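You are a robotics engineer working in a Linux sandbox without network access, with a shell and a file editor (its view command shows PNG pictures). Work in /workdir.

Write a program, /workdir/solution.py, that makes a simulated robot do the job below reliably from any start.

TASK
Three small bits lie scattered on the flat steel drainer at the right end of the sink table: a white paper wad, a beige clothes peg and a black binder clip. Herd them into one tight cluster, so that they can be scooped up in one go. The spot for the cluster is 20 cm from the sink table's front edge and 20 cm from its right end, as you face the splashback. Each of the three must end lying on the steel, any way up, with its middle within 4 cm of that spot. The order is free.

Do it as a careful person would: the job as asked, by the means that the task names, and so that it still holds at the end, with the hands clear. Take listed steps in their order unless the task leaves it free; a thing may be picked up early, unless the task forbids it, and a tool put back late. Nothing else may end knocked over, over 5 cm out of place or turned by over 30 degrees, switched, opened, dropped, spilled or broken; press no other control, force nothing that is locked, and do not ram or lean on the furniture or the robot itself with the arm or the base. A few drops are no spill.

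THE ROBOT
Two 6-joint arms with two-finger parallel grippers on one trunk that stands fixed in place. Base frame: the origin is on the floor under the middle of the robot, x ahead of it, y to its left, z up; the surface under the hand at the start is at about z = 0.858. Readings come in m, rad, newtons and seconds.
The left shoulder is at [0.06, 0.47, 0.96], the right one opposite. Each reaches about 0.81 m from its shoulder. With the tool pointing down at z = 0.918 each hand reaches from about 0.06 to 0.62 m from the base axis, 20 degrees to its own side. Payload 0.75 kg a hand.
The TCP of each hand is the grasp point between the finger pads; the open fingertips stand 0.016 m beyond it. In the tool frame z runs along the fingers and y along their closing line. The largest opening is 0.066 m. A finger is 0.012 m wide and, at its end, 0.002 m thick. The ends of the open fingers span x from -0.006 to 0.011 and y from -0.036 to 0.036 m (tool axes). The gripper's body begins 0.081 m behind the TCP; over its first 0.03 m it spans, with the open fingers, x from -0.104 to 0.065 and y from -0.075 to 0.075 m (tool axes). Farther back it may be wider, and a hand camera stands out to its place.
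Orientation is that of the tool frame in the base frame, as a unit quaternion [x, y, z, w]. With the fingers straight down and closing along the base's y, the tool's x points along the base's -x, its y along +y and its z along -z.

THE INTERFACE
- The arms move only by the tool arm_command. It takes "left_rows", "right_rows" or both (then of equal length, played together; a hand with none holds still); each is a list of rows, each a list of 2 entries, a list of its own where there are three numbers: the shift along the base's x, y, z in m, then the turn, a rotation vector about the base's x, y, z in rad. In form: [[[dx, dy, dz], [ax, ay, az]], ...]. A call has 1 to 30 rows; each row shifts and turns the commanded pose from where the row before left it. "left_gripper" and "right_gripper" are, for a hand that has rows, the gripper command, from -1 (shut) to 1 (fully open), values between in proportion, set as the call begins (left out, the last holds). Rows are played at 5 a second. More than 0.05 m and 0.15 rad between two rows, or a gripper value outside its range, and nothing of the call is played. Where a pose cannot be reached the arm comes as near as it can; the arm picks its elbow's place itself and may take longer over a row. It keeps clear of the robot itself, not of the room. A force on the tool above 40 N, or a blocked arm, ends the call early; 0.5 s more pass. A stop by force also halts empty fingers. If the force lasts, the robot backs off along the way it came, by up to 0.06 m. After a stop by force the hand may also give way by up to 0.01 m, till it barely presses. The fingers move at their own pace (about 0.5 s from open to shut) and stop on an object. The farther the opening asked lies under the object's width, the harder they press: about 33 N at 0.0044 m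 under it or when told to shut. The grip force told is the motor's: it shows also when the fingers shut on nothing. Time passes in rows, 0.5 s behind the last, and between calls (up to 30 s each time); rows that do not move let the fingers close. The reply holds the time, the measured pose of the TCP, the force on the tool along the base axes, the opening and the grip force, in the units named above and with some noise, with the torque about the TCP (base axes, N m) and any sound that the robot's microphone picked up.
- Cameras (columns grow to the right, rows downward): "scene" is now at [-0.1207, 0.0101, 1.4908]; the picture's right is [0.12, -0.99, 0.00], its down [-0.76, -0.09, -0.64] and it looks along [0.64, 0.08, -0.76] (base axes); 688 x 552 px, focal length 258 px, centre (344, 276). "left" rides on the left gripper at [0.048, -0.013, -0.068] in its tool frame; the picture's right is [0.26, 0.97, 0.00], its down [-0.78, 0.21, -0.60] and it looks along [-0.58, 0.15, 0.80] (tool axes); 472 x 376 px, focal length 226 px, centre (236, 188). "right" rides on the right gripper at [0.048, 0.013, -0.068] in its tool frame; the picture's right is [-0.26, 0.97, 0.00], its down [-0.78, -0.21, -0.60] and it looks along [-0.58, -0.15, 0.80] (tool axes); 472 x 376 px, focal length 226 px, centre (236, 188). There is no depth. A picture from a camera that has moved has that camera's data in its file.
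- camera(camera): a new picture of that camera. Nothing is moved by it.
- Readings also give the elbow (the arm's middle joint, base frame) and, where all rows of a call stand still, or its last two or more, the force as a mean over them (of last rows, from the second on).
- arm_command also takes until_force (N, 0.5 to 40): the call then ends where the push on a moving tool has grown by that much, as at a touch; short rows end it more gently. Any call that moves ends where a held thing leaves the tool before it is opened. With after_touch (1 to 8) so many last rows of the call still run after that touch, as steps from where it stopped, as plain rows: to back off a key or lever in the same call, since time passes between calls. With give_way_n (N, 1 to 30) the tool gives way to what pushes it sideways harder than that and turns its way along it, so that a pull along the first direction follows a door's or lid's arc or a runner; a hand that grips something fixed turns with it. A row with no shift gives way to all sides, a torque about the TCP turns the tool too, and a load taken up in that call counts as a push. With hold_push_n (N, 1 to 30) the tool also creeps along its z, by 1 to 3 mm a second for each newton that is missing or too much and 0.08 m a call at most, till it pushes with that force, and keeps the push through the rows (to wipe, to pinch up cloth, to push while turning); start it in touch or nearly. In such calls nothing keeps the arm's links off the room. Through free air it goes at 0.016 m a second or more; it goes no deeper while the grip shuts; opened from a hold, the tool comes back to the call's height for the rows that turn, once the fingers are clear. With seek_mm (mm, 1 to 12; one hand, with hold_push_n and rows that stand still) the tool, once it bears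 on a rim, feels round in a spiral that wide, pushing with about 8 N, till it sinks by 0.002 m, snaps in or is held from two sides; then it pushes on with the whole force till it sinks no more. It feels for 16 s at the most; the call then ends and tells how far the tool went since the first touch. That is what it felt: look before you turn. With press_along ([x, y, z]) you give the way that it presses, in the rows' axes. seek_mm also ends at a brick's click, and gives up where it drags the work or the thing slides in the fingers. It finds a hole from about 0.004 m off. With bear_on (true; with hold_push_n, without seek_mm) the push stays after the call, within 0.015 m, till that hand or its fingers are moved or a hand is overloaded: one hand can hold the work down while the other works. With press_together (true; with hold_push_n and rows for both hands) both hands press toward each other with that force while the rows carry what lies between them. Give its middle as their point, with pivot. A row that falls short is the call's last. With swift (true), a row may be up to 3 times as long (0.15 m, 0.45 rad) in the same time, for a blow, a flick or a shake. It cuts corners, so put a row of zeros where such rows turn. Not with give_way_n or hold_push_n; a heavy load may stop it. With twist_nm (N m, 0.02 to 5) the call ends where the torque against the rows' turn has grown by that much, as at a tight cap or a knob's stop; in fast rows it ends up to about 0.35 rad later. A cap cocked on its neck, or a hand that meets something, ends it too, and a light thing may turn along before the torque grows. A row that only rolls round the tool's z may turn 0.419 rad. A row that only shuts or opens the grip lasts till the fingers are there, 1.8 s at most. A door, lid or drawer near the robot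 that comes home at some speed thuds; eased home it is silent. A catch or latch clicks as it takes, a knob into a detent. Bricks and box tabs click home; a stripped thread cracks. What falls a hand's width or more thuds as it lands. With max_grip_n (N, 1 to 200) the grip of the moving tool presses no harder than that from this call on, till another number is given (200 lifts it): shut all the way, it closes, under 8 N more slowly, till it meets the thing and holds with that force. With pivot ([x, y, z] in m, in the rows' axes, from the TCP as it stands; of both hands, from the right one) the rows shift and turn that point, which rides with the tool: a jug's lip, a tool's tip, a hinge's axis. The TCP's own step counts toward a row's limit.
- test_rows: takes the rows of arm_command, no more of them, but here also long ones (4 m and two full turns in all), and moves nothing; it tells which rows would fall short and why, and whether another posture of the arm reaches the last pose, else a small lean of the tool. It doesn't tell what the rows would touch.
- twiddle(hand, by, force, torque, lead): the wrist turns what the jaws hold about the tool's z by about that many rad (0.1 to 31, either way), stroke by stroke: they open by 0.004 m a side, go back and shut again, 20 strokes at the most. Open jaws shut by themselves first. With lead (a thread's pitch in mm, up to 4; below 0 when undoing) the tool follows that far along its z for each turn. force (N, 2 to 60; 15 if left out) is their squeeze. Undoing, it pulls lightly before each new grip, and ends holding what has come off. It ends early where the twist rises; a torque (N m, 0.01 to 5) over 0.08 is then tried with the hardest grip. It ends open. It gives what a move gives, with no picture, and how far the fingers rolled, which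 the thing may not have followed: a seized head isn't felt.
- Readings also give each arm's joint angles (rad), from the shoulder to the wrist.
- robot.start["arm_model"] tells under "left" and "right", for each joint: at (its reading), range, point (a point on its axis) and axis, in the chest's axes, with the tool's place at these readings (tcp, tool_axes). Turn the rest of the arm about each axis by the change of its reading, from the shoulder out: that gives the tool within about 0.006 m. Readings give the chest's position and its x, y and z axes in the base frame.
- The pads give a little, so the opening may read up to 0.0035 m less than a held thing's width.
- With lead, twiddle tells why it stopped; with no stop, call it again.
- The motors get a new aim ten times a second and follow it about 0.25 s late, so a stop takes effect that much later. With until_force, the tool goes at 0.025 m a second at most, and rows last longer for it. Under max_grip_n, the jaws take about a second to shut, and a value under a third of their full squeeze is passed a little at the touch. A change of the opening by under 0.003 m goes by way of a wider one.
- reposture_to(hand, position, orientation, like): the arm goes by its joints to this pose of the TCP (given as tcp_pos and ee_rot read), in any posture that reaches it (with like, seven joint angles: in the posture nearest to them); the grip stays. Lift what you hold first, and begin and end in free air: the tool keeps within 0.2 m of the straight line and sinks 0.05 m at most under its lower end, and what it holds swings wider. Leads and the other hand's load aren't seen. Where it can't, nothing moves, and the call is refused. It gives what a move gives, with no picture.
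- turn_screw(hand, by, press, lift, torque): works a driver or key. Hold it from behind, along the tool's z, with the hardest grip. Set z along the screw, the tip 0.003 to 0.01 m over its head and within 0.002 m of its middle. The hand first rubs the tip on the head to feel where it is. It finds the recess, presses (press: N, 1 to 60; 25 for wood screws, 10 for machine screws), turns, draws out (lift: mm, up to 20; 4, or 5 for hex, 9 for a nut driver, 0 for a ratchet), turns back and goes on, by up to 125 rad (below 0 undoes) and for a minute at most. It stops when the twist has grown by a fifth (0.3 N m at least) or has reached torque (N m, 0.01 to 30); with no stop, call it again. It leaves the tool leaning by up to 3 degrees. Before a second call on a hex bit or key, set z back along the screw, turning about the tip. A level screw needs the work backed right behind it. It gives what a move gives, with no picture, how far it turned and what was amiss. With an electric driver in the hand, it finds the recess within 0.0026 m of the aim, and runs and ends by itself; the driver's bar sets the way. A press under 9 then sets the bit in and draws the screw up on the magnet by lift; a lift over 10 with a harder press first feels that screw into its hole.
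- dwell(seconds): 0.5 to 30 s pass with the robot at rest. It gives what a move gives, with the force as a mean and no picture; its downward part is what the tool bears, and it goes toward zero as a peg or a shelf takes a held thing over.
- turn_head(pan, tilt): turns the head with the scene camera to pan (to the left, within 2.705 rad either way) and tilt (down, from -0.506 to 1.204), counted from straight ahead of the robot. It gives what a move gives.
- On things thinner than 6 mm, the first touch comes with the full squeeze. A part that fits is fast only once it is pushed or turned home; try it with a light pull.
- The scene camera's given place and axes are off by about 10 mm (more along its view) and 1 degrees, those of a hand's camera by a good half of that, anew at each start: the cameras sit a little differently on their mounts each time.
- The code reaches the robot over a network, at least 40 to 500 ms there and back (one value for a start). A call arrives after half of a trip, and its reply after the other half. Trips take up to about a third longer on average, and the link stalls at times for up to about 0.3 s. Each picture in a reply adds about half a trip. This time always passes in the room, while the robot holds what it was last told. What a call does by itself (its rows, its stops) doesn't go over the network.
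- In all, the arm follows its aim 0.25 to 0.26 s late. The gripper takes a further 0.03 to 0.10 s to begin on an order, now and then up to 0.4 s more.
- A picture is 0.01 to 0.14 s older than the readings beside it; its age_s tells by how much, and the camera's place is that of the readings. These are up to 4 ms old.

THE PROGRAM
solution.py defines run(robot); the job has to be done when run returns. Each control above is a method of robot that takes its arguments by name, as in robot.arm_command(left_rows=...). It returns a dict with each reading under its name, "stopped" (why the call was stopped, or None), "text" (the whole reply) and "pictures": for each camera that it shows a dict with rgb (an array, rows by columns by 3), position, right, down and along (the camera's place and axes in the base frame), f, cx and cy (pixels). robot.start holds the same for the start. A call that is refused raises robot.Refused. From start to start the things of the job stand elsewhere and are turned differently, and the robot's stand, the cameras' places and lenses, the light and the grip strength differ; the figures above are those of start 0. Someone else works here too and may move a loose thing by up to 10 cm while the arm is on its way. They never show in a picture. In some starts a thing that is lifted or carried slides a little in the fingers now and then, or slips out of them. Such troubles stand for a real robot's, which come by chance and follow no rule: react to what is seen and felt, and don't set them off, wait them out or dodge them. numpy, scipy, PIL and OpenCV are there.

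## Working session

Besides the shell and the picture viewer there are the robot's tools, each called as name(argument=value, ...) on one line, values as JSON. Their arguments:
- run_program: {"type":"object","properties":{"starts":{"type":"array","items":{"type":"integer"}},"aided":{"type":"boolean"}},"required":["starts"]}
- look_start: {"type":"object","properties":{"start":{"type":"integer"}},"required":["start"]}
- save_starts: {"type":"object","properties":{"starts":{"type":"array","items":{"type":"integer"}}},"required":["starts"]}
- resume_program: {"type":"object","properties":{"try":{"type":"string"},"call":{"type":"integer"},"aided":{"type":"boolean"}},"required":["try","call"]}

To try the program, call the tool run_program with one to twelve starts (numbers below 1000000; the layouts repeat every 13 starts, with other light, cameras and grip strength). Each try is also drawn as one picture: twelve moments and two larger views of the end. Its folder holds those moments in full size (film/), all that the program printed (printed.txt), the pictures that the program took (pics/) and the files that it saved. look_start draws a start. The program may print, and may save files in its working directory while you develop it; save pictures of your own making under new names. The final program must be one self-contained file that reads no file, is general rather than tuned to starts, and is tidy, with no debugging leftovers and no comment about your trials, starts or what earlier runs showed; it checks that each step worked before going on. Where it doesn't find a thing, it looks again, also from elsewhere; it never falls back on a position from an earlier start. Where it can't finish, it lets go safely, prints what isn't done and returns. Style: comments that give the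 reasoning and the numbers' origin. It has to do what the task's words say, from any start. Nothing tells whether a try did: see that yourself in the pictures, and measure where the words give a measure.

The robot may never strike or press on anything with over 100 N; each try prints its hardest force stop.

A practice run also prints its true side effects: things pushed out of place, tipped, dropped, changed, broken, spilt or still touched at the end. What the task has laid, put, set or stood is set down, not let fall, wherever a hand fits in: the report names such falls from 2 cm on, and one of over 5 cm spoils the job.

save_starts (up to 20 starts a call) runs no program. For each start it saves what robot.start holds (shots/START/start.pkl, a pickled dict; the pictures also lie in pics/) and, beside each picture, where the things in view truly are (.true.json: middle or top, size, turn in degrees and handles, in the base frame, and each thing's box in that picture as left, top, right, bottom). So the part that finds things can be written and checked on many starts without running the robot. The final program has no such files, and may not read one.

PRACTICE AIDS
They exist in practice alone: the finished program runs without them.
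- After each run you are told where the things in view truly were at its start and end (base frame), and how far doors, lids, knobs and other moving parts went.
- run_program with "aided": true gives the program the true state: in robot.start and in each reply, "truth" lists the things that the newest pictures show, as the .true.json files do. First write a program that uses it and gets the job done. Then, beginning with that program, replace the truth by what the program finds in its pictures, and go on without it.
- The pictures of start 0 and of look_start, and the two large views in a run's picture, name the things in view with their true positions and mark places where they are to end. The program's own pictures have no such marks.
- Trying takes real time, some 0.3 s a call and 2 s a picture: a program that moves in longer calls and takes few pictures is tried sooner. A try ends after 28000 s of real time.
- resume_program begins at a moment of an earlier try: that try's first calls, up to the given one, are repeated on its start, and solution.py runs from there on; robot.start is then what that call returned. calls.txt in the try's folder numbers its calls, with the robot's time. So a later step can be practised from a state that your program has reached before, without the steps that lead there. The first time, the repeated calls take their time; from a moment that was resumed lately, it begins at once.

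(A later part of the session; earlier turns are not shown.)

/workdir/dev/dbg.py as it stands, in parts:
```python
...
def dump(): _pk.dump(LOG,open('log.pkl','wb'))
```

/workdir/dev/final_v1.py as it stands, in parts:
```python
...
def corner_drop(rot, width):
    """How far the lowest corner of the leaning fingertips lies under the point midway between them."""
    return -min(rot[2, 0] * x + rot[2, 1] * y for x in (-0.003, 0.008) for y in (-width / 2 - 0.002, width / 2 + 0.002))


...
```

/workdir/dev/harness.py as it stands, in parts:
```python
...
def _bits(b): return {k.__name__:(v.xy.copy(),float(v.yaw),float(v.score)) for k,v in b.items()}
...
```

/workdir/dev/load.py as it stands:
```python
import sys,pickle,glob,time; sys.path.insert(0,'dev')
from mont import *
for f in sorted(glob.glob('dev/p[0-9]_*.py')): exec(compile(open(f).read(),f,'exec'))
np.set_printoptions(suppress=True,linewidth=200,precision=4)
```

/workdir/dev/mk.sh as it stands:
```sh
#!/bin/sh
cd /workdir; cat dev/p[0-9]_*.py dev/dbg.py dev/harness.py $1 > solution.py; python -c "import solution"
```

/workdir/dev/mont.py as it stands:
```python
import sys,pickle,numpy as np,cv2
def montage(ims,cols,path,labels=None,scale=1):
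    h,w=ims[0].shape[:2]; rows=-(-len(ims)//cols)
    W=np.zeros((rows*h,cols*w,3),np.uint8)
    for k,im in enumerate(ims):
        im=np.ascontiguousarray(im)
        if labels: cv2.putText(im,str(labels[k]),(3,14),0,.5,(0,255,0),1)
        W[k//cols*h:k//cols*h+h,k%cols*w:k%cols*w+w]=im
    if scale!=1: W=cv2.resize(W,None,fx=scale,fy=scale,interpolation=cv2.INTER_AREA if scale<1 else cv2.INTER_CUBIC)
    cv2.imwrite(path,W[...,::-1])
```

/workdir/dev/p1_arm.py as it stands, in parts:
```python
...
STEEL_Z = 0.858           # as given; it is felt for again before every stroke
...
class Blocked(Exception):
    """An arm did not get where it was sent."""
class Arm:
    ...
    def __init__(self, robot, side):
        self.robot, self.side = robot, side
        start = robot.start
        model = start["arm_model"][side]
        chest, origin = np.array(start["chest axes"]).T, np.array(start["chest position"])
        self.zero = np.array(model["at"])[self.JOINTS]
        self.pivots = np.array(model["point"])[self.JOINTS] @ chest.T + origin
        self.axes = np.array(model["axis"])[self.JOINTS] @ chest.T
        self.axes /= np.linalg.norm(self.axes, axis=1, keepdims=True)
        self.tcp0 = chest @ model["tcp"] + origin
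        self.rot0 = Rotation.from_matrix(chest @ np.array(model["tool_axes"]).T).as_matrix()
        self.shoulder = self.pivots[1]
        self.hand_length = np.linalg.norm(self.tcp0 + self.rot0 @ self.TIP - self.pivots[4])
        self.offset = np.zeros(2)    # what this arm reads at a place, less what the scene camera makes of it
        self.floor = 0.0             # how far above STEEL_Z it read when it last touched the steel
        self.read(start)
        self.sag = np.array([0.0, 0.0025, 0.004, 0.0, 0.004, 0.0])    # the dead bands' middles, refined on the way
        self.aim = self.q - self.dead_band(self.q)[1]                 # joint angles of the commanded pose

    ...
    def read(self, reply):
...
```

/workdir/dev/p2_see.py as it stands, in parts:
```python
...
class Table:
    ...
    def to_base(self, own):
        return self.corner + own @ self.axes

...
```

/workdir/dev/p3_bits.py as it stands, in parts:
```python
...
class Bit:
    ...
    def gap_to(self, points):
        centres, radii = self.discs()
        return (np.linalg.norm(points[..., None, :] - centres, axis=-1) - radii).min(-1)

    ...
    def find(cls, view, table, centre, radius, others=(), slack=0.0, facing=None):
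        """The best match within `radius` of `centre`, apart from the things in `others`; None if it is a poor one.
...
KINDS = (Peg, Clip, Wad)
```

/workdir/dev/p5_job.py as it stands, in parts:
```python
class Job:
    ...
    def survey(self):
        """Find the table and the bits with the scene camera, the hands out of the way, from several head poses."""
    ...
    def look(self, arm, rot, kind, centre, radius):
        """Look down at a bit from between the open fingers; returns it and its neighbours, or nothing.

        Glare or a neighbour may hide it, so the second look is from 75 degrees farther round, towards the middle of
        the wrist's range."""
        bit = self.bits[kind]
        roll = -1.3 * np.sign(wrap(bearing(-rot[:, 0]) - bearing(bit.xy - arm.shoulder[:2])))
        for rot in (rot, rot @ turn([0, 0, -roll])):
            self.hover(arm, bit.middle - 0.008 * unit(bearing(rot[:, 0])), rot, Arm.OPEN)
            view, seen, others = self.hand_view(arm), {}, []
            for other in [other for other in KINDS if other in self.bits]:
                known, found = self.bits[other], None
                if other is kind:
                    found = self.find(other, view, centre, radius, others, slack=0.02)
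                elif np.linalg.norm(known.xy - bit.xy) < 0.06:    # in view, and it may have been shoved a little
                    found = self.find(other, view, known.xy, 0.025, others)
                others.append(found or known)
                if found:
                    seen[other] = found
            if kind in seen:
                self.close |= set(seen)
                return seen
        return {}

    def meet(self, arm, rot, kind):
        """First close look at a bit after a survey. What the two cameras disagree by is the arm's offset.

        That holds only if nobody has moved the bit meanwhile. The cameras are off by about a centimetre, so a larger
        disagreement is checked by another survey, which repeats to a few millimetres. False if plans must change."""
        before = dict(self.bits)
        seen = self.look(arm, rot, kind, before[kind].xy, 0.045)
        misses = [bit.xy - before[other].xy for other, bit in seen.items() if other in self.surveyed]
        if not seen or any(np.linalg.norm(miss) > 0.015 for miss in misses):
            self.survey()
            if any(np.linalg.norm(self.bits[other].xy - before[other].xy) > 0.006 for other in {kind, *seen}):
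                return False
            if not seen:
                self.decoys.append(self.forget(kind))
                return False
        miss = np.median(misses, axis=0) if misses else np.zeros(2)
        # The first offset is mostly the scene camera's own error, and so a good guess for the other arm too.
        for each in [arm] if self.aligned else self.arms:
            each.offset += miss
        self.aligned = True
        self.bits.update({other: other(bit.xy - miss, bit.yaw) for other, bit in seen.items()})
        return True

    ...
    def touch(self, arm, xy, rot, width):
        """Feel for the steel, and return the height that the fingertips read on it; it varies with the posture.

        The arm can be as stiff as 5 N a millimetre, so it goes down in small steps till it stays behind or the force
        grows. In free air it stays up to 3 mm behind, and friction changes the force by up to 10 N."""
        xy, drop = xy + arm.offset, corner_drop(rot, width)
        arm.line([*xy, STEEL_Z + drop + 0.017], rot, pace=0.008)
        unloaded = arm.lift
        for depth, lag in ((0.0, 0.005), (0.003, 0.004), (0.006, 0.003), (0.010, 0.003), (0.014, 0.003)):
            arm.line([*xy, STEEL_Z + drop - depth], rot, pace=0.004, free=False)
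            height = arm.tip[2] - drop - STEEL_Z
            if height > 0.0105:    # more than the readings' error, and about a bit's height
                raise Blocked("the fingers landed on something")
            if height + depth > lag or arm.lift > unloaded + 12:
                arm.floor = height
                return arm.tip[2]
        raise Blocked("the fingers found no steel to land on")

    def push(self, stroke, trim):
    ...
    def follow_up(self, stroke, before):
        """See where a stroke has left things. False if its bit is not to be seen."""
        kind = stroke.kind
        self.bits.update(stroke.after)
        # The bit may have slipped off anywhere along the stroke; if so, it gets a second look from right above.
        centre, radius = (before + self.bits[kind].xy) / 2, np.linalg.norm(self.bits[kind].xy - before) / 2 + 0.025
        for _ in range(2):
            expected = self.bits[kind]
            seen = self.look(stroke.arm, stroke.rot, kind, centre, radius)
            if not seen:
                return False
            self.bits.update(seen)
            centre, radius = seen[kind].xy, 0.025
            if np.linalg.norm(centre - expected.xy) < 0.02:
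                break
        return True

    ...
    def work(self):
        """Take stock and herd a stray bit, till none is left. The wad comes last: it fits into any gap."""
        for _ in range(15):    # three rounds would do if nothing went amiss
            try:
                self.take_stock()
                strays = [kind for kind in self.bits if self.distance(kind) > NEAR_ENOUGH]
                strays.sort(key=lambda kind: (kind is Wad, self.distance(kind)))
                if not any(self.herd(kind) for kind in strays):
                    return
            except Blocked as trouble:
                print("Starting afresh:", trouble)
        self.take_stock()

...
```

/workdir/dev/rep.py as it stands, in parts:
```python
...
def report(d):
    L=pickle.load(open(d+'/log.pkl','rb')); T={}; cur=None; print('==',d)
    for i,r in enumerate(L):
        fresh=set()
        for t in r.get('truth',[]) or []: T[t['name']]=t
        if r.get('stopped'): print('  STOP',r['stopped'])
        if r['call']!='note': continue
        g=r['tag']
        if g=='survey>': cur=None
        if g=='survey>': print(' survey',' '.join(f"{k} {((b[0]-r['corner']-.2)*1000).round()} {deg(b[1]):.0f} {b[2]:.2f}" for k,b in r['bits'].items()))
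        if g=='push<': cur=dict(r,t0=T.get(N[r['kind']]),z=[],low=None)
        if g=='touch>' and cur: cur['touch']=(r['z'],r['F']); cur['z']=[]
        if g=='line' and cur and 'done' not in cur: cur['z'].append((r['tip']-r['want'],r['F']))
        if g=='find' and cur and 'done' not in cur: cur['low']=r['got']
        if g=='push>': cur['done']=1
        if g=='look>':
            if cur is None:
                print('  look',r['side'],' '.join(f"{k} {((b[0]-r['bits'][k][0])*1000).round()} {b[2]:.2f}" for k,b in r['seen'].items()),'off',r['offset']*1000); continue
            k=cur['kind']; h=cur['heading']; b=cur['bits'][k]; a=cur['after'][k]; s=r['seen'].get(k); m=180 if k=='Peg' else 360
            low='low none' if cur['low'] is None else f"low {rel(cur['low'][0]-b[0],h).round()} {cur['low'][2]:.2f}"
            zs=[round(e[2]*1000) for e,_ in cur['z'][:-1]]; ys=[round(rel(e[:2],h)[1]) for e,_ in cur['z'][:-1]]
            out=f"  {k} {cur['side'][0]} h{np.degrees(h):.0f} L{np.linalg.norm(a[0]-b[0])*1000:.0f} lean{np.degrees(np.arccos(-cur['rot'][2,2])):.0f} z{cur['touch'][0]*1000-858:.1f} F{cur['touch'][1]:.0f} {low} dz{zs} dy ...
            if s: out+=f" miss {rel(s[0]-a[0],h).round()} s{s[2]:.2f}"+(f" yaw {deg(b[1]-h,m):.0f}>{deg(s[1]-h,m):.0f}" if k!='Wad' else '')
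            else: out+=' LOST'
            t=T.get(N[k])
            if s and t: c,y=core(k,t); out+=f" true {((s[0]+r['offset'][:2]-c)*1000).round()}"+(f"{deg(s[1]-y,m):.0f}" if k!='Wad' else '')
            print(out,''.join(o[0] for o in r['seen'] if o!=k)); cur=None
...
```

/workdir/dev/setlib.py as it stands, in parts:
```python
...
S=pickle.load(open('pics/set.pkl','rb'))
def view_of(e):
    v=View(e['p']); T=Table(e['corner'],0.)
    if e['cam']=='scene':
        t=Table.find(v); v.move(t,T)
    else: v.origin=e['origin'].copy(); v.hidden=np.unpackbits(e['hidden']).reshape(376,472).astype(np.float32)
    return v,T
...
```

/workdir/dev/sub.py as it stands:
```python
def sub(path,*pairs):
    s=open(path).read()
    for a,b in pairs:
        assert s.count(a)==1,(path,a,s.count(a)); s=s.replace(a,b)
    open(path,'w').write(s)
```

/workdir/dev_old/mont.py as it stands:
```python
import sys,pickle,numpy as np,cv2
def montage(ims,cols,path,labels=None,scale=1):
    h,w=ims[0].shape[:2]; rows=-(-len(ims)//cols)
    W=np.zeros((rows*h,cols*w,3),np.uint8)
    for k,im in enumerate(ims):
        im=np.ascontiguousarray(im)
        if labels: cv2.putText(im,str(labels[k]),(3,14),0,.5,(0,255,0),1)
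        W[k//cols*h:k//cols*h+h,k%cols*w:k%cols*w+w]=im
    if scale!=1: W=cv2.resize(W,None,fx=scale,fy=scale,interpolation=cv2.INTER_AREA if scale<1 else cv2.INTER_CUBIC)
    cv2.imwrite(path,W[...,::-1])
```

```bash
cd /workdir && ls runs | tail -16; python dev/rep.py '012_*' | cut -c1-220; cat runs/012_*/printed.txt | tail; cat dev/harness.py
```

```text
010_start58
011_start10407
011_start11708
011_start1300
011_start13009
011_start14310
011_start15611
011_start2601
011_start3902
011_start5203
011_start6504
011_start7805
011_start9106
012_start10407
012_start3902
012_start5203
== runs/012_start10407
 survey Peg [-99. 182.] 132 0.77 Clip [-180.  189.] -127 0.97 Wad [-142.  -19.] 0 0.61
  look left Peg [ 4. -2.] 0.58 off [0. 0.]
  Peg l h260 L83 lean0 z-0.2 F24 low [-1.  3.] 0.54 dz[-1,-2,1,1,-2,-1,0,0,0,3] dy[0,-2,4,-1,-2,1,0,-1,1,2] miss [-2. -5.] s0.57 yaw 56>-90 true [-1.  5.]2 
  Peg l h295 L80 lean5 z0.3 F20 low [0. 3.] 0.59 dz[-2,-1,0,0,-1,1,2] dy[0,-2,1,1,-2,1,0] miss [ -5. -21.] s0.55 yaw 55>37 true [-0.  3.]2 
  look left Peg [-1.  1.] 0.64 Wad [ 5. -1.] 0.61 off [ 4.  -1.5]
  Peg l h40 L62 lean6 z11.4 F17 low [-1.  8.] 0.51 dz[0,3,0,1,-1,-3] dy[1,-1,0,1,0,2] miss [-54.   3.] s0.47 yaw -68>-66 true [ 2. 11.]5 
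  look left Peg [ 2. -6.] 0.52 off [ 4.  -1.5]
  Peg l h30 L73 lean5 z10.7 F18 low [-2. -1.] 0.52 dz[-1,1,2,1,0,-1,-1] dy[0,1,-2,-1,0,0,1] miss [-70.   2.] s0.48 yaw -60>-58 true [5. 8.]5 
  look left Peg [-7.  1.] 0.52 off [ 4.  -1.5]
 survey Peg [-108.   29.] 148 0.74 Clip [-152.   30.] -23 0.88 Wad [-142.  -19.] 0 0.59
  look right Peg [ 8. -6.] 0.64 Clip [12. -8.] 0.81 Wad [14. -7.] 0.76 off [ 4.  -1.5]
 survey Peg [-108.   29.] 148 0.73 Clip [-153.   31.] -24 0.87 Wad [-142.  -19.] 0 0.60
  Peg r h60 L12 lean0 z-2.2 F16 low [-2. -1.] 0.62 dz[0,-1,0,-1,1] dy[1,1,-1,-1,1] miss [7. 4.] s0.71 yaw -90>-60 true [ 4. -2.]4 C
  Peg r h305 L60 lean0 z-2.0 F11 low [-2.  5.] 0.52 dz[-1,0,2,0,0,-1] dy[-1,-1,2,0,0,-2] miss [  3. -17.] s0.66 yaw 55>45 true [ 7. -3.]5 
  Peg r h80 L12 lean0 z-1.9 F14 low [-2.  2.] 0.69 dz[-1,0,2,0,1] dy[0,0,-1,0,0] miss [6. 8.] s0.73 yaw -90>-60 true [ 3. -4.]4 
  Peg r h325 L56 lean0 z-1.9 F12 low [-2.  6.] 0.56 dz[-1,1,3,-1,-1,1] dy[0,0,2,0,-1,1] miss [  5. -11.] s0.62 yaw 55>67 true [ 5. -2.]3 
  Peg r h122 L12 lean0 z-1.7 F14 low [-1.  4.] 0.76 dz[0,2,-1,0,2] dy[1,-2,2,0,-1] miss [6. 8.] s0.78 yaw -90>-60 true [ 3. -6.]4 
  Peg r h5 L62 lean0 z-1.0 F16 low [-1.  8.] 0.57 dz[-1,0,0,0,0,0] dy[0,-1,1,-1,0,0] miss [ 4. -8.] s0.66 yaw 57>73 true [ 3. -0.]3 
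 survey Peg [  9. -29.] 76 0.74 Clip [-155.   25.] -37 0.93 Wad [-142.  -19.] 0 0.62
  look right Clip [-2. -2.] 0.83 Wad [1. 2.] 0.80 off [15.5 -9. ]
  Clip r h350 L82 lean0 z-1.9 F10 low [-4.  3.] 0.48 dz[3,4,-2,0,2,-1,-1,0,1,0] dy[0,2,-1,-1,0,-1,1,0,0,0] miss [0. 3.] s0.79 yaw -27>3 true [ 8. -4.]6 
  Clip r h340 L42 lean0 z-1.8 F16 low [-3.  4.] 0.51 dz[1,-1,0,0,0] dy[-1,0,0,1,1] miss [ 3. -2.] s0.79 yaw 13>0 true [ 8. -4.]3 P
 survey Peg [  9. -29.] 74 0.74 Clip [-33.  -5.] -26 0.85 Wad [-142.  -19.] 0 0.62
  look right Wad [-1.  1.] 0.82 off [15.3 -9.2]
  Wad r h5 L82 lean0 z-1.8 F18 low [-2.  3.] 0.75 dz[-1,1,0,-1,0,0,1] dy[-1,0,1,-1,-1,1,0] miss [-46. -13.] s0.58 true [ 9. -2.] C
  look right Wad [-2.  1.] 0.78 off [14.3 -8.7]
  Wad r h10 L82 lean0 z-1.5 F18 low [-1.  4.] 0.76 dz[0,1,0,0,0,-1,1] dy[-3,4,-2,0,1,-1,1] miss [3. 6.] s0.78 true [5. 1.] C
 survey Peg [ 21. -34.] 54 0.77 Clip [-6. -3.] 13 0.91 Wad [-23.  -7.] 0 0.84
  look right Peg [-2. -2.] 0.69 off [14.3 -8.7]
  Peg r h140 L12 lean0 z-1.4 F10 low [ 3. -1.] 0.66 dz[-1,2,-1,0] dy[2,0,-1,1] miss [ 2. -0.] s0.70 yaw -82>-90 true [ 2. -5.]3 W
 survey Peg [ 11. -25.] 46 0.75 Clip [-7. -1.] 30 0.84 Wad [-26.  -8.] 0 0.79
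  look right Peg [1. 5.] 0.62 Clip [-1.  6.] 0.87 Wad [3. 4.] 0.74 off [ 12.3 -10.7]
 survey Peg [ 11. -24.] 46 0.76 Clip [-7. -1.] 30 0.83 Wad [-26.  -8.] 0 0.78
  look right Peg [6. 6.] 0.49 Clip [-1.  0.] 0.84 Wad [ 2. -2.] 0.79 off [13.3 -5.7]
  Wad r h340 L6 lean0 z-1.7 F12 low [-3.  0.] 0.62 dz[-1,1,1,2] dy[-1,-2,1,1] miss [-3.  1.] s0.70 true [5. 1.] PC
 survey Peg [ 11. -25.] 46 0.78 Clip [-2. -1.] 30 0.90 Wad [-22.  -7.] 0 0.89
== runs/012_start3902
 survey Peg [ 68. 111.] 136 0.63 Clip [-168.  136.] 120 0.90 Wad [-142.  -20.] 0 0.69
  look left Peg [33.  8.] 0.61 off [0. 0.]
 survey Peg [ 67. 110.] 136 0.62 Clip [-168.  136.] 120 0.90 Wad [-143.  -20.] 0 0.69
  Peg l h240 L81 lean20 z8.9 F16 low [-1.  4.] 0.79 dz[0,0,0,0,0,1,1] dy[-1,0,2,1,-1,0,0] miss [-2. -0.] s0.71 yaw 78>-84 true [1. 4.]2 
  Peg l h260 L50 lean27 z9.6 F16 low [-2.  4.] 0.79 dz[-1,2,0,0,1,-1] dy[0,-1,1,1,0,0] miss [-3.  2.] s0.71 yaw 76>-76 true [1. 4.]1 
 survey Peg [16. -4.] 4 0.49 Clip [-168.  136.] 120 0.90 Wad [-143.  -20.] 0 0.70
  look left Clip [-4. -1.] 0.71 off [32.5  8.5]
  Clip l h330 L82 lean0 z2.1 F18 low [-21.   9.] 0.53 dz[0,0,0,-1,1,0,1,0,0,-1] dy[1,0,-1,2,-2,2,-1,0,2,0] miss [ 2. -1.] s0.74 yaw 150>123 true [-2.  4.]3 
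  Clip l h310 L82 lean2 z2.7 F18 low [-3.  9.] 0.55 dz[0,0,1,0,-1,-1,-1] dy[0,0,0,2,-1,-1,0] miss [-5. 13.] s0.81 yaw 143>133 true [-1.  8.]3 
  Clip l h305 L50 lean14 z3.9 F17 low [-1.  4.] 0.50 dz[-1,1,1,2,2,1] dy[1,-1,2,-1,1,-1] miss [-2.  1.] s0.75 yaw 138>138 true [1. 9.]4 P
  Clip l h260 L14 lean15 z6.3 F16 low [-1.  4.] 0.47 dz[0,0,-1,0,0] dy[-1,0,0,1,0] miss [4. 3.] s0.74 yaw -177>-170 true [1. 5.]3 P
 survey Peg [ 21. -18.] 30 0.68 Clip [-16. -13.] 90 0.78 Wad [-143.  -21.] 0 0.70
  look right Wad [  3. -11.] 1.00 off [32.5  8.5]
  Wad r h5 L82 lean0 z-1.0 F17 low [ 1. -2.] 0.78 dz[-1,1,-1,0,0,0,0] dy[-1,1,0,0,-1,0,1] miss [1. 2.] s0.86 true [ 1. -1.] C
  Wad r h5 L50 lean10 z-0.0 F18 low [ 1. -3.] 0.63 dz[-1,0,0,-1,0,1] dy[-1,1,-1,1,-1,-1] miss [-9. 12.] s0.45 true [-3. -1.] PC
  Wad r h335 L14 lean11 z-0.1 F15 low [-0. -1.] 0.65 dz[1,-1,-1,1] dy[0,0,-2,1] miss [-5. -6.] s0.64 true [-4. -2.] PC
 survey Peg [ 24. -22.] 32 0.65 Clip [ 8. -2.] 93 0.76 Wad [-13.  -8.] 0 0.57
== runs/012_start5203
 survey Peg [ 46. 146.] 96 0.62 Clip [-115.  157.] -170 0.82 Wad [-143.  -18.] 0 0.62
  look left Peg [ 20. -11.] 0.61 off [0. 0.]
 survey Peg [ 45. 146.] 96 0.62 Clip [-115.  157.] -170 0.81 Wad [-143.  -18.] 0 0.62
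  Peg l h220 L83 lean0 z-1.3 F5 low [ 1. -2.] 0.56 dz[0,1,1,0,0,0,2] dy[-2,1,1,-1,-1,0,0] miss [-0. -2.] s0.58 yaw 56>-90 true [ 2. -2.]1 
  Peg l h255 L80 lean5 z-0.7 F16 low [-1. -3.] 0.57 dz[0,2,-2,0,0,-1,1] dy[0,1,0,-1,0,0,1] miss [-1. -4.] s0.66 yaw 55>-89 true [ 1. -2.]1 
  Peg l h290 L35 lean12 z0.4 F13 low [-1. -2.] 0.66 dz[0,1,-1,-1,2] dy[1,-1,1,-1,0] miss [-1. -6.] s0.66 yaw 56>84 true [ 0. -2.]1 
  Peg l h320 L24 lean17 z1.3 F17 low [-2. -4.] 0.54 dz[0,-1,1,-1,4] dy[1,-1,1,0,-1] miss [-2. -8.] s0.69 yaw 54>86 true [-1. -2.]0 
 survey Peg [-23. -32.] 46 0.66 Clip [-115.  157.] -170 0.82 Wad [-143.  -18.] 0 0.63
  look right Peg [-4.  7.] 0.54 off [ 20.  -10.5]
  Peg r h350 L40 lean2 z-0.6 F16 low [-1. -3.] 0.57 dz[0,2,-1,0,0,1] dy[0,0,-2,-1,0,1] miss [-0. -3.] s0.66 yaw 54>-90 true [-3.  8.]-2 
  Peg r h135 L20 lean2 z-0.1 F16 low [-5. -0.] 0.56 dz[-1,0,1,-1,1] dy[0,2,-1,0,3] miss [3. 8.] s0.67 yaw -55>-73 true [-1.  6.]-4 
  Peg r h10 L22 lean3 z-0.1 F17 low [-3.  0.] 0.60 dz[-2,1,0,0,2] dy[-1,0,1,-1,0] miss [ 3. -4.] s0.68 yaw 52>76 true [-4.  7.]-2 
  Peg r h150 L16 lean6 z1.8 F14 low [-4.  0.] 0.67 dz[-2,3,0,1,-1] dy[0,0,-1,1,-2] miss [1. 3.] s0.65 yaw -64>-82 true [-0.  5.]-3 
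 survey Peg [  1. -23.] 70 0.64 Clip [-115.  157.] -170 0.82 Wad [-143.  -18.] 0 0.63
  look left Clip [-1. -2.] 0.59 off [ 20.  -10.5]
  Clip l h310 L82 lean0 z-1.3 F18 low [-3. -2.] 0.65 dz[0,2,-1,-1,0,0,1] dy[0,0,-1,2,-3,1,1] miss [-2. -3.] s0.60 yaw -120>-116 true [-5. -5.]-2 
  Clip l h310 L82 lean5 z-1.1 F18 low [-3. -1.] 0.64 dz[0,1,-2,-1,-1,0,2] dy[-1,-1,1,1,0,-1,0] miss [-2. -3.] s0.69 yaw -116>-113 true [-5. -5.]-1 P
  Clip l h350 L22 lean8 z-0.6 F13 low none dz[0,-1,0,0,1] dy[0,-2,2,1,-2] miss [-1. -6.] s0.70 yaw -153>-130 true [-5. -7.]-1 P
 survey Peg [  4. -24.] 66 0.65 Clip [ 6. 26.] -137 0.83 Wad [-143.  -18.] 0 0.62
  look right Wad [-2.  0.] 0.91 off [16.5 -3.5]
  Wad r h5 L82 lean0 z-1.1 F16 low [-1. -5.] 0.75 dz[-1,4,-1,-1,0,0,1] dy[-1,0,1,0,-2,0,1] miss [-1.  5.] s0.91 true [-2. 10.] 
  Wad r h345 L54 lean0 z-0.9 F13 low [-0. -3.] 0.92 dz[-1,2,-1,-1,0,1] dy[-3,4,0,-1,1,0] miss [-4.  2.] s0.96 true [-3. 11.] PC
  Wad r h40 L14 lean5 z-0.2 F17 low [-2. -2.] 1.06 dz[0,0,0,1] dy[0,0,0,0] miss [-0.  1.] s0.86 true [-5.  9.] PC
 survey Peg [  5. -25.] 64 0.66 Clip [ 7. 25.] -134 0.82 Wad [-6. -6.] 0 0.80
Starting afresh: the fingers landed on something
Done: the clothes peg lies 2.0 cm from the spot.
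Done: the binder clip lies 1.7 cm from the spot.
Done: the paper wad lies 2.3 cm from the spot.
Done: the clothes peg lies 2.4 cm from the spot.
Done: the binder clip lies 2.3 cm from the spot.
Done: the paper wad lies 1.7 cm from the spot.
Done: the clothes peg lies 2.0 cm from the spot.
Done: the binder clip lies 1.9 cm from the spot.
Done: the paper wad lies 0.6 cm from the spot.

_run=run
def _bits(b): return {k.__name__:(v.xy.copy(),float(v.yaw),float(v.score)) for k,v in b.items()}
def _wrap(name,pre=None,post=None):
    f=getattr(Job,name)
    def g(s,*a,**k):
        if pre: note(name+'<',bits=_bits(s.bits),**pre(s,*a,**k))
        r=f(s,*a,**k)
        note(name+'>',bits=_bits(s.bits),**(post(s,r,*a,**k) if post else {})); return r
    setattr(Job,name,g)
_wrap('push',lambda s,k,*a:dict(kind=k.kind.__name__,heading=k.heading,width=k.width,start=k.start,end=k.end,after=_bits(k.after),gain=k.gain,side=k.arm.side,rot=k.rot,offset=k.arm.offset.copy()))
_wrap('look',None,lambda s,r,arm,*a,**k:dict(seen=_bits(r),side=arm.side,offset=arm.offset.copy(),tip=arm.tip,rot=arm.rot))
_wrap('survey',None,lambda s,r:dict(corner=s.table.corner,yaw=s.table.yaw))
_wrap('touch',None,lambda s,r,arm,*a:dict(z=r,F=arm.lift,tip=arm.tip))
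_wrap('hand_view',None,lambda s,r,arm:dict(side=arm.side,origin=r.origin.copy(),axes=r.axes.copy(),hidden=r.hidden>0,tip=arm.tip,rot=arm.rot,width=arm.width,offset=arm.offset.copy()))
_line=Arm.line
def _l(s,tip,rot,*a,**k):
    _line(s,tip,rot,*a,**k); note('line',want=np.array(tip,float),tip=s.tip,F=s.lift,sag=s.sag.copy(),free=k.get('free',True),q=s.q.copy())
Arm.line=_l
_find=Bit.find.__func__
def _f(cls,view,table,centre,radius,*a,**k):
    r=_find(cls,view,table,centre,radius,*a,**k); note('find',kind=cls.__name__,centre=np.array(centre),radius=radius,got=r and (r.xy.copy(),float(r.yaw),float(r.score))); return r
Bit.find=classmethod(_f)
def run(robot):
    robot=Spy(robot)
    try: _run(robot)
    finally: dump()
```

```bash
cd /workdir && cat dev/t19.py; cat dev/setlib.py; cat dev/mkset.py; cat > dev/t21.py <<'E'
import sys,pickle,glob,numpy as np
sys.path.insert(0,'/workdir/dev')
import final_v1 as S
out=[]
for d in sorted(glob.glob('runs/00[6-9]_*')+glob.glob('runs/01[02]_*')):
    try: L=pickle.load(open(d+'/log.pkl','rb'))
    except Exception as e: continue
    last={}; cur=None
    for r in L:
        if r['call']!='note': continue
        if r['tag']=='push<': cur=r
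        if r['tag']=='touch>' and cur is not None:
            h=r['z']-S.corner_drop(cur['rot'],cur['width'])-S.STEEL_Z
            s=cur['side']
            if s in last: out.append((h-last[s][0],h,np.linalg.norm(r['tip'][:2]-last[s][1]),d,cur['kind']))
            else: out.append((np.nan,h,0,d,cur['kind']))
            last[s]=(h,r['tip'][:2])
j=np.array([o[0] for o in out]); h=np.array([o[1] for o in out])
print(len(j),np.nanpercentile(j*1000,[0,1,5,50,95,99,100]).round(1),np.percentile(h*1000,[0,1,5,50,95,99,100]).round(1))
for o in sorted([o for o in out if o[0]==o[0]],key=lambda o:-o[0])[:15]: print(np.round(np.array(o[:3])*1000,1),o[3:])
for o in sorted(out,key=lambda o:-o[1])[:15]: print(np.round(np.array(o[:3])*1000,1),o[3:])
E
python dev/t21.py
```

```text
exec(open('dev/setlib.py').read())
from multiprocessing import Pool
K={k.__name__:k for k in KINDS}
for k in KINDS: k.SURE=-9
def one(n):
    e=S[n]
    if e['cam']=='scene' or e['width']<.06: return []
    v,T=view_of(e); B={K[k]:K[k](b[0],b[1]) for k,b in e['B'].items()}; out=[]
    for k in KINDS:
        if k is Wad and k not in B and np.linalg.norm(e['tip'][:2]-T.spot)>.1 and np.linalg.norm(e['tip'][:2]-T.to_base(np.array([.057,.178])))<.13: continue
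        o=[b for kk,b in B.items() if KINDS.index(kk)<KINDS.index(k)]
        f=k.find(v,T,e['tip'][:2],.07,o)
        ok=k in B and np.linalg.norm(f.xy-B[k].xy)<.02
        out.append((n,k.__name__,ok,f.score,k in B))
    return out
if __name__=='__main__':
    with Pool(2) as p: R=sum(p.map(one,range(len(S))),[])
    for k in K:
        t=[r[3] for r in R if r[1]==k and r[2]]; f=sorted([(round(float(r[3]),2),r[0],r[4]) for r in R if r[1]==k and not r[2]])[::-1]
        print(k,len(t),np.percentile(t,[1,5,25,50]).round(2),len(f),f[:10])
exec(open('dev/load.py').read())
def draw(im,v,b,col):
    c,r=b.discs()
    for ci,ri in zip(c,r):
        P=v.project(np.c_[ci+ri*unit(np.linspace(0,6.3,16)),np.full(16,STEEL_Z+.005)]-v.origin,v.axes)
        cv2.polylines(im,[(np.clip(P,-2000,2000)*16).astype(np.int32)],True,col,1,cv2.LINE_AA,4)
S=pickle.load(open('pics/set.pkl','rb'))
def view_of(e):
    v=View(e['p']); T=Table(e['corner'],0.)
    if e['cam']=='scene':
        t=Table.find(v); v.move(t,T)
    else: v.origin=e['origin'].copy(); v.hidden=np.unpackbits(e['hidden']).reshape(376,472).astype(np.float32)
    return v,T
def crowded(e):
    B=e['B']; return 'Clip' in B and any(np.linalg.norm(B[k][0]-B['Clip'][0])<.05 for k in B if k!='Clip')
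exec(open('dev/pics.py').read().split("if __name__")[0])
NM={'clothes peg':Peg,'binder clip':Clip,'paper wad':Wad}
out=[]
for d in sorted(sum([glob.glob('runs/'+a) for a in sys.argv[1:]],[])):
    L=pickle.load(open(d+'/log.pkl','rb')); T={}; last=None
    for i,r in enumerate(L):
        if r['call']!='camera' or 'truth' not in r: continue
        tr={t['name']:t for t in r['truth']}; T.update(tr)
        B={}
        for n,k in NM.items():
            if n in tr:
                y=np.radians(tr[n]['yaw']+(90 if k is Clip else 0)); B[k.__name__]=(np.array(tr[n]['centre'][:2])-k.MIDDLE*unit(y),y)
        cam,p=list(r['pictures'].items())[0]; e=dict(run=d[5:],i=i,cam=cam,p=p,B=B,corner=np.array(T['drainer']['top'][:2])-[.34,.2])
        if cam!='scene':
            n=L[i+1]; e.update(origin=n['origin']+np.append(n['offset'][:2],0),hidden=np.packbits(n['hidden']),tip=n['tip'],width=n['width'])
        else:
            key=str({k:v[0].round(3) for k,v in B.items()})
            if key==last: continue
            last=key
        out.append(e)
pickle.dump(out,open('pics/set.pkl','wb')); print(len(out),sum(e['cam']=='scene' for e in out))
390 [-7.2 -3.3 -1.4 -0.   0.9  3.8 10. ] [-7.4 -4.6 -2.7 -0.2  2.4  6.   9.6]
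[ 10.    9.6 139.2] ('runs/012_start10407', 'Peg')
[  5.8   3.3 106.7] ('runs/009_start41', 'Peg')
[  5.   -2.4 222.4] ('runs/010_start57', 'Clip')
[  4.2  -2.8 235.7] ('runs/009_start44', 'Clip')
[  2.2  -2.4 204.9] ('runs/008_start31', 'Clip')
[  2.2   0.6 146.4] ('runs/010_start56', 'Clip')
[  2.2   2.1 201.1] ('runs/009_start41', 'Clip')
[  2.1   0.9 175.5] ('runs/008_start30', 'Peg')
[  2.1   0.8 174.2] ('runs/009_start43', 'Peg')
[ 2.   7.6 81.2] ('runs/008_start28', 'Peg')
[ 1.9  2.9 89.5] ('runs/009_start39', 'Peg')
[  1.7  -1.4 200.3] ('runs/009_start40', 'Peg')
[  1.6  -1.6 296.2] ('runs/010_start53', 'Peg')
[ 1.3  3.3 83.1] ('runs/008_start26', 'Peg')
[  1.2  -0.3 138.2] ('runs/008_start33', 'Clip')
[ 10.    9.6 139.2] ('runs/012_start10407', 'Peg')
[-0.5  9.2  4.5] ('runs/012_start10407', 'Peg')
[ 2.   7.6 81.2] ('runs/008_start28', 'Peg')
[nan 6.3 0. ] ('runs/010_start54', 'Peg')
[ 0.4  6.  80.2] ('runs/012_start3902', 'Peg')
[ 0.6  5.7 15.2] ('runs/008_start33', 'Peg')
[nan 5.6 0. ] ('runs/012_start3902', 'Peg')
[nan 5.6 0. ] ('runs/008_start28', 'Peg')
[-0.8  5.4 81.2] ('runs/010_start54', 'Peg')
[nan 5.1 0. ] ('runs/008_start33', 'Peg')
[  5.8   3.3 106.7] ('runs/009_start41', 'Peg')
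[ 0.7  3.3 68.4] ('runs/012_start3902', 'Clip')
[ 1.3  3.3 83.1] ('runs/008_start26', 'Peg')
[ 1.9  2.9 89.5] ('runs/009_start39', 'Peg')
[ 0.7  2.8 82.8] ('runs/010_start52', 'Peg')
```

```bash
cd /workdir && cat dev/load.py; nproc; cat > dev/t22.py <<'E'
exec(open('dev/setlib.py').read())
from multiprocessing import Pool
K={k.__name__:k for k in KINDS}
SURE={k.__name__:k.SURE for k in KINDS}
for k in KINDS: k.SURE=-9
def one(n):
    e=S[n]
    if e['cam']=='scene' or e['width']<.06: return []
    v,T=view_of(e); B={K[k]:K[k](b[0],b[1]) for k,b in e['B'].items()}; out=[]
    for k in KINDS:
        near=k in B and np.linalg.norm(B[k].xy-e['tip'][:2])<.06
        if k is Wad and k not in B and np.linalg.norm(e['tip'][:2]-T.to_base(np.array([.057,.178])))<.13: continue
        if not near:
            f=k.find(v,T,e['tip'][:2],.07,list(B.values()),-.012)
            out.append((n,k.__name__,'false',f.score,min([b.gap_to(f.xy) for b in B.values()],default=1)))
        if k in B and .02<np.linalg.norm(B[k].xy-e['tip'][:2])<.09:
            f=k.find(v,T,e['tip'][:2],.07,[b for kk,b in B.items() if kk is not k],-.012)
            out.append((n,k.__name__,'true',f.score,np.linalg.norm(B[k].xy-e['tip'][:2])))
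    return out
if __name__=='__main__':
    with Pool(2) as p: R=sum(p.map(one,range(len(S))),[])
    pickle.dump(R,open('pics/t22.pkl','wb'))
    for k in K:
        t=np.array([r[3] for r in R if r[1]==k and r[2]=='true']); f=sorted([(round(float(r[3]),2),r[0],round(float(r[4]),3)) for r in R if r[1]==k and r[2]=='false'])[::-1]
        fs=np.array([x[0] for x in f])
        print(k,len(t),len(f),[(m,round((t>SURE[k]+m).mean(),2),round((fs>SURE[k]+m).mean(),3)) for m in (0,.05,.1,.2)],f[:12])
E
time python dev/t22.py
```

```text
import sys,pickle,glob,time; sys.path.insert(0,'dev')
from mont import *
for f in sorted(glob.glob('dev/p[0-9]_*.py')): exec(compile(open(f).read(),f,'exec'))
np.set_printoptions(suppress=True,linewidth=200,precision=4)
2
Peg 137 148 [(0, np.float64(0.82), np.float64(0.054)), (0.05, np.float64(0.79), np.float64(0.027)), (0.1, np.float64(0.75), np.float64(0.014)), (0.2, np.float64(0.61), np.float64(0.0))] [(0.56, 475, 0.003), (0.49, 634, 0.003), (0.44, 353, 0.008), (0.42, 1, 0.002), (0.39, 319, 0.006), (0.39, 258, 0.007), (0.38, 342, 0.009), (0.37, 619, 0.002), (0.33, 363, 0.003), (0.32, 15, 0.002), (0.29, 482, 0.014), (0.28, 723, 0.003)]
Clip 194 179 [(0, np.float64(0.84), np.float64(0.017)), (0.05, np.float64(0.82), np.float64(0.017)), (0.1, np.float64(0.76), np.float64(0.011)), (0.2, np.float64(0.6), np.float64(0.0))] [(0.64, 584, 0.004), (0.58, 439, 0.002), (0.53, 631, 0.002), (0.45, 603, 0.002), (0.44, 370, 0.011), (0.44, 368, 0.111), (0.44, 166, 0.005), (0.42, 160, 0.002), (0.41, 344, 0.002), (0.41, 232, 0.014), (0.4, 609, 0.017), (0.4, 536, 0.008)]
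Wad 36 247 [(0, np.float64(0.75), np.float64(0.15)), (0.05, np.float64(0.72), np.float64(0.097)), (0.1, np.float64(0.69), np.float64(0.069)), (0.2, np.float64(0.64), np.float64(0.057))] [(1.17, 152, 0.002), (0.85, 632, 0.01), (0.73, 635, 0.008), (0.7, 639, 0.003), (0.69, 33, 0.003), (0.68, 382, 0.002), (0.66, 388, 0.002), (0.62, 643, 0.005), (0.62, 148, 0.007), (0.57, 682, 0.004), (0.57, 35, 0.002), (0.56, 605, 0.004)]
real	1m27.522s
user	2m40.543s
sys	0m7.164s
```

```bash
cd /workdir && python - <<'E'
import pickle,numpy as np
R=pickle.load(open('pics/t22.pkl','rb'))
for k,s in (('Peg',.36),('Clip',.45),('Wad',.33)):
    print(k,[(r[0],round(float(r[3]),2),round(float(r[4]),3)) for r in R if r[1]==k and r[2]=='false' and r[3]>s and r[4]>.010])
    print('  missed',[(r[0],round(float(r[3]),2),round(float(r[4]),3)) for r in R if r[1]==k and r[2]=='true' and r[3]<s][:40])
E
```

```text
Peg []
  missed [(15, 0.32, 0.07), (25, 0.13, 0.078), (45, 0.13, 0.089), (78, 0.11, 0.082), (133, 0.1, 0.066), (143, 0.05, 0.086), (178, 0.16, 0.074), (193, 0.33, 0.059), (227, 0.25, 0.075), (268, 0.16, 0.072), (291, 0.1, 0.086), (363, 0.33, 0.061), (380, 0.11, 0.073), (392, 0.19, 0.07), (420, 0.19, 0.083), (430, 0.18, 0.082), (457, 0.27, 0.082), (517, 0.07, 0.076), (525, 0.07, 0.089), (566, 0.15, 0.071), (653, 0.07, 0.078), (659, 0.1, 0.073), (662, 0.17, 0.053), (729, 0.09, 0.081)]
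Clip []
  missed [(25, 0.24, 0.068), (45, 0.23, 0.071), (47, 0.39, 0.059), (78, 0.39, 0.054), (143, 0.28, 0.079), (164, 0.44, 0.066), (201, 0.27, 0.087), (208, 0.39, 0.078), (209, 0.22, 0.088), (227, 0.32, 0.072), (268, 0.31, 0.053), (291, 0.25, 0.076), (316, 0.36, 0.052), (336, 0.3, 0.08), (338, 0.34, 0.068), (363, 0.33, 0.057), (392, 0.35, 0.073), (457, 0.27, 0.07), (512, 0.21, 0.087), (513, 0.35, 0.081), (525, 0.32, 0.07), (536, 0.4, 0.078), (566, 0.3, 0.08), (571, 0.44, 0.049), (613, 0.45, 0.057), (619, 0.37, 0.072), (659, 0.44, 0.029), (660, 0.19, 0.075), (664, 0.43, 0.055), (666, 0.42, 0.047), (729, 0.2, 0.087)]
Wad [(66, 0.36, 0.048), (240, 0.36, 0.025), (541, 0.54, 0.016), (543, 0.51, 0.048), (584, 0.4, 0.015)]
  missed [(82, 0.31, 0.051), (84, 0.22, 0.065), (92, 0.21, 0.068), (273, 0.13, 0.087), (570, 0.23, 0.05), (575, 0.21, 0.048), (602, 0.08, 0.089), (641, 0.25, 0.079), (664, 0.12, 0.063)]
```

```bash
cd /workdir && cat dev/sub.py && python - <<'E'
import sys; sys.path.insert(0,'dev')
from sub import sub
sub('dev/p1_arm.py',
('''        self.floor = 0.0             # how far above STEEL_Z it read when it last touched the steel
''','''        self.floor = 0.0             # how far above STEEL_Z it read when it last touched the steel
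        self.floor_limit = np.inf    # how high it may read at the next touch, going by that one
'''))
sub('dev/p5_job.py',
('''        """Look down at a bit from between the open fingers; returns it and its neighbours, or nothing.
''','''        """Look down at a bit from between the open fingers. Returns it and its neighbours, and the intruders.
'''),
('''                self.close |= set(seen)
                return seen
        return {}
''','''                self.close |= set(seen)
                return seen, [other for other in self.bits if other not in seen and self.intrudes(other, view, bit, others)]
        return {}, []

    def intrudes(self, kind, view, near, known):
        """Whether a bit that should lie elsewhere shows within a stroke of this one: somebody has put it there.

        Rims, shadows and glints pass for a bit too easily, so it must lie 12 mm clear of the edges and known bits."""
        found = self.find(kind, view, near.xy, 0.07, known, slack=-0.012)
        return found is not None and all(bit.gap_to(found.xy) > 0.012 for bit in known)
'''),
('''        seen = self.look(arm, rot, kind, before[kind].xy, 0.045)
''','''        seen, intruders = self.look(arm, rot, kind, before[kind].xy, 0.045)
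'''),
('''        if not seen or any(np.linalg.norm(miss) > 0.015 for miss in misses):
            self.survey()
            if any(np.linalg.norm(self.bits[other].xy - before[other].xy) > 0.006 for other in {kind, *seen}):
''','''        if not seen or intruders or any(np.linalg.norm(miss) > 0.015 for miss in misses):
            self.survey()
            if any(np.linalg.norm(self.bits[each].xy - before[each].xy) > 0.006 for each in {kind, *seen, *intruders}):
'''),
('''        xy, drop = xy + arm.offset, corner_drop(rot, width)
''','''        xy, drop = xy + arm.offset, corner_drop(rot, width)
        # A bit is 10 mm high or more. The readings err by less, and change by under 7 mm from one touch to the next.
        limit, arm.floor_limit = min(arm.floor_limit, 0.0105), np.inf
'''),
('''            if height > 0.0105:    # more than the readings' error, and about a bit's height
                raise Blocked("the fingers landed on something")
            if height + depth > lag or arm.lift > unloaded + 12:
                arm.floor = height
''','''            if height + depth > lag or arm.lift > unloaded + 12:
                if height > limit:
                    raise Blocked("the fingers landed on something")
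                arm.floor, arm.floor_limit = height, height + 0.007
'''),
('''        """See where a stroke has left things. False if its bit is not to be seen."""
''','''        """See where a stroke has left things. False if its bit is not to be seen, or another has turned up."""
'''),
('''            seen = self.look(stroke.arm, stroke.rot, kind, centre, radius)
            if not seen:
                return False
            self.bits.update(seen)
''','''            seen, intruders = self.look(stroke.arm, stroke.rot, kind, centre, radius)
            self.bits.update(seen)
            if not seen or intruders:
                return False
'''),
('''        for _ in range(15):    # three''','''        for _ in range(20):    # three'''))
sub('dev/p5_job.py',
('''                return seen, [other for other in self.bits if other not in seen and self.intrudes(other, view, bit, others)]
''','''                unseen = [other for other in self.bits if other not in seen]
                return seen, [other for other in unseen if self.intrudes(other, view, bit, others)]
'''))
sub('dev/harness.py',
("dict(seen=_bits(r),side","dict(seen=_bits(r[0]),intr=[k.__name__ for k in r[1]],side"))
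sub('dev/rep.py',
("""        if g=='look>':
""","""        if g=='look>':
            if r.get('intr'): print('  INTRUDER',r['intr'])
"""))
E
awk 'length>120{print FILENAME": "FNR}' dev/p[0-9]_*.py; sh dev/mk.sh
```

```text
def sub(path,*pairs):
    s=open(path).read()
    for a,b in pairs:
        assert s.count(a)==1,(path,a,s.count(a)); s=s.replace(a,b)
    open(path,'w').write(s)
```

run_program(starts=[10407,59,60,61,62,63,64,65], aided=true)

```text
start 10407: the program ran to its end; ended at 746 s after 322 calls; force stops 0; side effects: none; picture: runs/013_start10407/film.png
truly, at the start (base frame, m): drainer top [0.54, -0.07, 0.858], turned -90.0 degrees; clothes peg middle [0.299, 0.113, 0.863], turned 134.0 degrees; binder clip middle [0.227, 0.134, 0.866], turned -36.0 degrees; roller brush middle [0.435, 0.379, 0.712], turned to 0.0 degrees (shut 0.0, open 360.0)
truly, at the end (base frame, m): drainer top [0.54, -0.07, 0.858], turned -90.0 degrees; clothes peg middle [0.399, -0.09, 0.863], turned 171.0 degrees; binder clip middle [0.413, -0.06, 0.866], turned -9.0 degrees; roller brush middle [0.435, 0.379, 0.712], turned to 0.0 degrees (shut 0.0, open 360.0)
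truly, parts that move: roller brush turns from 0 (shut) to 360 (open) degrees: 0 at the start, 0 to 0 on the way, 0 at the end
Done: the clothes peg lies 1.3 cm from the spot.
Done: the binder clip lies 1.9 cm from the spot.
Done: the paper wad lies 1.8 cm from the spot.

start 59: the program ran to its end; ended at 494 s after 254 calls; force stops 0; side effects: none; picture: runs/013_start59/film.png
truly, at the start (base frame, m): paper wad middle [0.257, -0.092, 0.862], turned -108.0 degrees; drainer top [0.54, -0.07, 0.858], turned -90.0 degrees; clothes peg middle [0.299, 0.113, 0.863], turned 134.0 degrees; binder clip middle [0.227, 0.134, 0.866], turned -36.0 degrees; roller brush middle [0.435, 0.379, 0.712], turned to 0.0 degrees (shut 0.0, open 360.0)
truly, at the end (base frame, m): paper wad middle [0.388, -0.101, 0.862], turned -91.0 degrees; drainer top [0.54, -0.07, 0.858], turned -90.0 degrees; clothes peg middle [0.423, -0.081, 0.863], turned 56.0 degrees; binder clip middle [0.394, -0.058, 0.866], turned 11.0 degrees; roller brush middle [0.435, 0.379, 0.712], turned to 0.0 degrees (shut 0.0, open 360.0)
truly, parts that move: roller brush turns from 0 (shut) to 360 (open) degrees: 0 at the start, 0 to 0 on the way, 0 at the end
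Done: the clothes peg lies 2.4 cm from the spot.
Done: the binder clip lies 1.8 cm from the spot.
Done: the paper wad lies 2.6 cm from the spot.

start 60: the program ran to its end; ended at 451 s after 237 calls; force stops 0; side effects: none; picture: runs/013_start60/film.png
truly, at the start (base frame, m): paper wad middle [0.257, -0.042, 0.862], turned -108.0 degrees; drainer top [0.54, -0.02, 0.858], turned -90.0 degrees; clothes peg middle [0.311, 0.017, 0.863], turned -162.0 degrees; binder clip middle [0.228, 0.154, 0.866], turned 94.0 degrees
truly, at the end (base frame, m): paper wad middle [0.398, -0.043, 0.862], turned -163.0 degrees; drainer top [0.54, -0.02, 0.858], turned -90.0 degrees; clothes peg middle [0.415, -0.036, 0.863], turned -27.0 degrees; binder clip middle [0.39, -0.004, 0.866], turned 115.0 degrees; roller brush middle [0.435, 0.429, 0.712], turned to 0.0 degrees (shut 0.0, open 360.0)
truly, parts that move: roller brush turns from 0 (shut) to 360 (open) degrees: 0 at the start, 0 to 0 on the way, 0 at the end
Done: the clothes peg lies 1.8 cm from the spot.
Done: the binder clip lies 2.5 cm from the spot.
Done: the paper wad lies 1.9 cm from the spot.

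start 61: the program ran to its end; ended at 326 s after 173 calls; force stops 0; side effects: none; picture: runs/013_start61/film.png
truly, at the start (base frame, m): paper wad middle [0.307, 0.008, 0.862], turned -108.0 degrees; drainer top [0.59, 0.03, 0.858], turned -90.0 degrees; clothes peg middle [0.523, 0.105, 0.863], turned 52.0 degrees; binder clip middle [0.39, 0.1, 0.866], turned -104.0 degrees; roller brush middle [0.485, 0.479, 0.712], turned to 0.0 degrees (shut 0.0, open 360.0)
truly, at the end (base frame, m): paper wad middle [0.435, 0.033, 0.862], turned -103.0 degrees; drainer top [0.59, 0.03, 0.858], turned -90.0 degrees; clothes peg middle [0.476, 0.028, 0.863], turned -30.0 degrees; binder clip middle [0.459, 0.009, 0.866], turned -119.0 degrees
truly, parts that move: roller brush turns from 0 (shut) to 360 (open) degrees: 0 at the start, 0 to 0 on the way, 0 at the end
Done: the clothes peg lies 2.1 cm from the spot.
Done: the binder clip lies 1.4 cm from the spot.
Done: the paper wad lies 2.3 cm from the spot.

start 62: the program ran to its end; ended at 296 s after 157 calls; force stops 0; side effects: none; picture: runs/013_start62/film.png
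truly, at the start (base frame, m): drainer top [0.54, -0.02, 0.858], turned -90.0 degrees; clothes peg middle [0.456, 0.159, 0.863], turned 136.0 degrees; binder clip middle [0.332, 0.15, 0.866], turned 24.0 degrees; roller brush middle [0.435, 0.429, 0.712], turned to 0.0 degrees (shut 0.0, open 360.0)
truly, at the end (base frame, m): drainer top [0.54, -0.02, 0.858], turned -90.0 degrees; clothes peg middle [0.394, -0.008, 0.863], turned 165.0 degrees; binder clip middle [0.41, -0.046, 0.866], turned 14.0 degrees; roller brush middle [0.435, 0.429, 0.712], turned to 0.0 degrees (shut 0.0, open 360.0)
truly, parts that move: roller brush turns from 0 (shut) to 360 (open) degrees: 0 at the start, 0 to 0 on the way, 0 at the end
Done: the clothes peg lies 1.9 cm from the spot.
Done: the binder clip lies 1.9 cm from the spot.
Done: the paper wad lies 2.1 cm from the spot.

start 63: the program ran to its end; ended at 284 s after 158 calls; force stops 0; side effects: none; picture: runs/013_start63/film.png
truly, at the start (base frame, m): paper wad middle [0.257, -0.092, 0.862], turned -108.0 degrees; drainer top [0.54, -0.07, 0.858], turned -90.0 degrees; clothes peg middle [0.445, 0.077, 0.863], turned 153.0 degrees; binder clip middle [0.299, 0.0, 0.866], turned -61.0 degrees; roller brush middle [0.435, 0.379, 0.712], turned to 0.0 degrees (shut 0.0, open 360.0)
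truly, at the end (base frame, m): paper wad middle [0.39, -0.075, 0.862], turned -77.0 degrees; drainer top [0.54, -0.07, 0.858], turned -90.0 degrees; clothes peg middle [0.399, -0.056, 0.863], turned -174.0 degrees; binder clip middle [0.399, -0.089, 0.866], turned -23.0 degrees; roller brush middle [0.435, 0.379, 0.712], turned to 0.0 degrees (shut 0.0, open 360.0)
truly, parts that move: roller brush turns from 0 (shut) to 360 (open) degrees: 0 at the start, 0 to 0 on the way, 0 at the end
Done: the clothes peg lies 1.9 cm from the spot.
Done: the binder clip lies 1.2 cm from the spot.
Done: the paper wad lies 1.3 cm from the spot.

start 64: the program ran to its end; ended at 354 s after 178 calls; force stops 0; side effects: none; picture: runs/013_start64/film.png
truly, at the start (base frame, m): paper wad middle [0.307, -0.042, 0.862], turned -108.0 degrees; drainer top [0.59, -0.02, 0.858], turned -90.0 degrees; clothes peg middle [0.478, 0.155, 0.863], turned -175.0 degrees; binder clip middle [0.382, 0.172, 0.866], turned 74.0 degrees
truly, at the end (base frame, m): drainer top [0.59, -0.02, 0.858], turned -90.0 degrees; clothes peg middle [0.465, -0.035, 0.863], turned -178.0 degrees; binder clip middle [0.457, -0.007, 0.866], turned 79.0 degrees; roller brush middle [0.485, 0.429, 0.712], turned to 0.0 degrees (shut 0.0, open 360.0)
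truly, parts that move: roller brush turns from 0 (shut) to 360 (open) degrees: 0 at the start, 0 to 0 on the way, 0 at the end
Done: the clothes peg lies 1.2 cm from the spot.
Done: the binder clip lies 1.8 cm from the spot.
Done: the paper wad lies 2.1 cm from the spot.

start 65: the program ran to its end; ended at 374 s after 197 calls; force stops 0; side effects: none; picture: runs/013_start65/film.png
truly, at the start (base frame, m): drainer top [0.54, -0.02, 0.858], turned -90.0 degrees; clothes peg middle [0.426, 0.067, 0.863], turned 160.0 degrees; binder clip middle [0.231, 0.218, 0.866], turned 31.0 degrees
truly, at the end (base frame, m): paper wad middle [0.386, -0.028, 0.862], turned -96.0 degrees; drainer top [0.54, -0.02, 0.858], turned -90.0 degrees; clothes peg middle [0.418, -0.041, 0.863], turned -179.0 degrees; binder clip middle [0.395, -0.01, 0.866], turned 68.0 degrees; roller brush middle [0.435, 0.429, 0.712], turned to 0.0 degrees (shut 0.0, open 360.0)
truly, parts that move: roller brush turns from 0 (shut) to 360 (open) degrees: 0 at the start, 0 to 0 on the way, 0 at the end
Done: the clothes peg lies 2.0 cm from the spot.
Done: the binder clip lies 1.6 cm from the spot.
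Done: the paper wad lies 1.6 cm from the spot.
```

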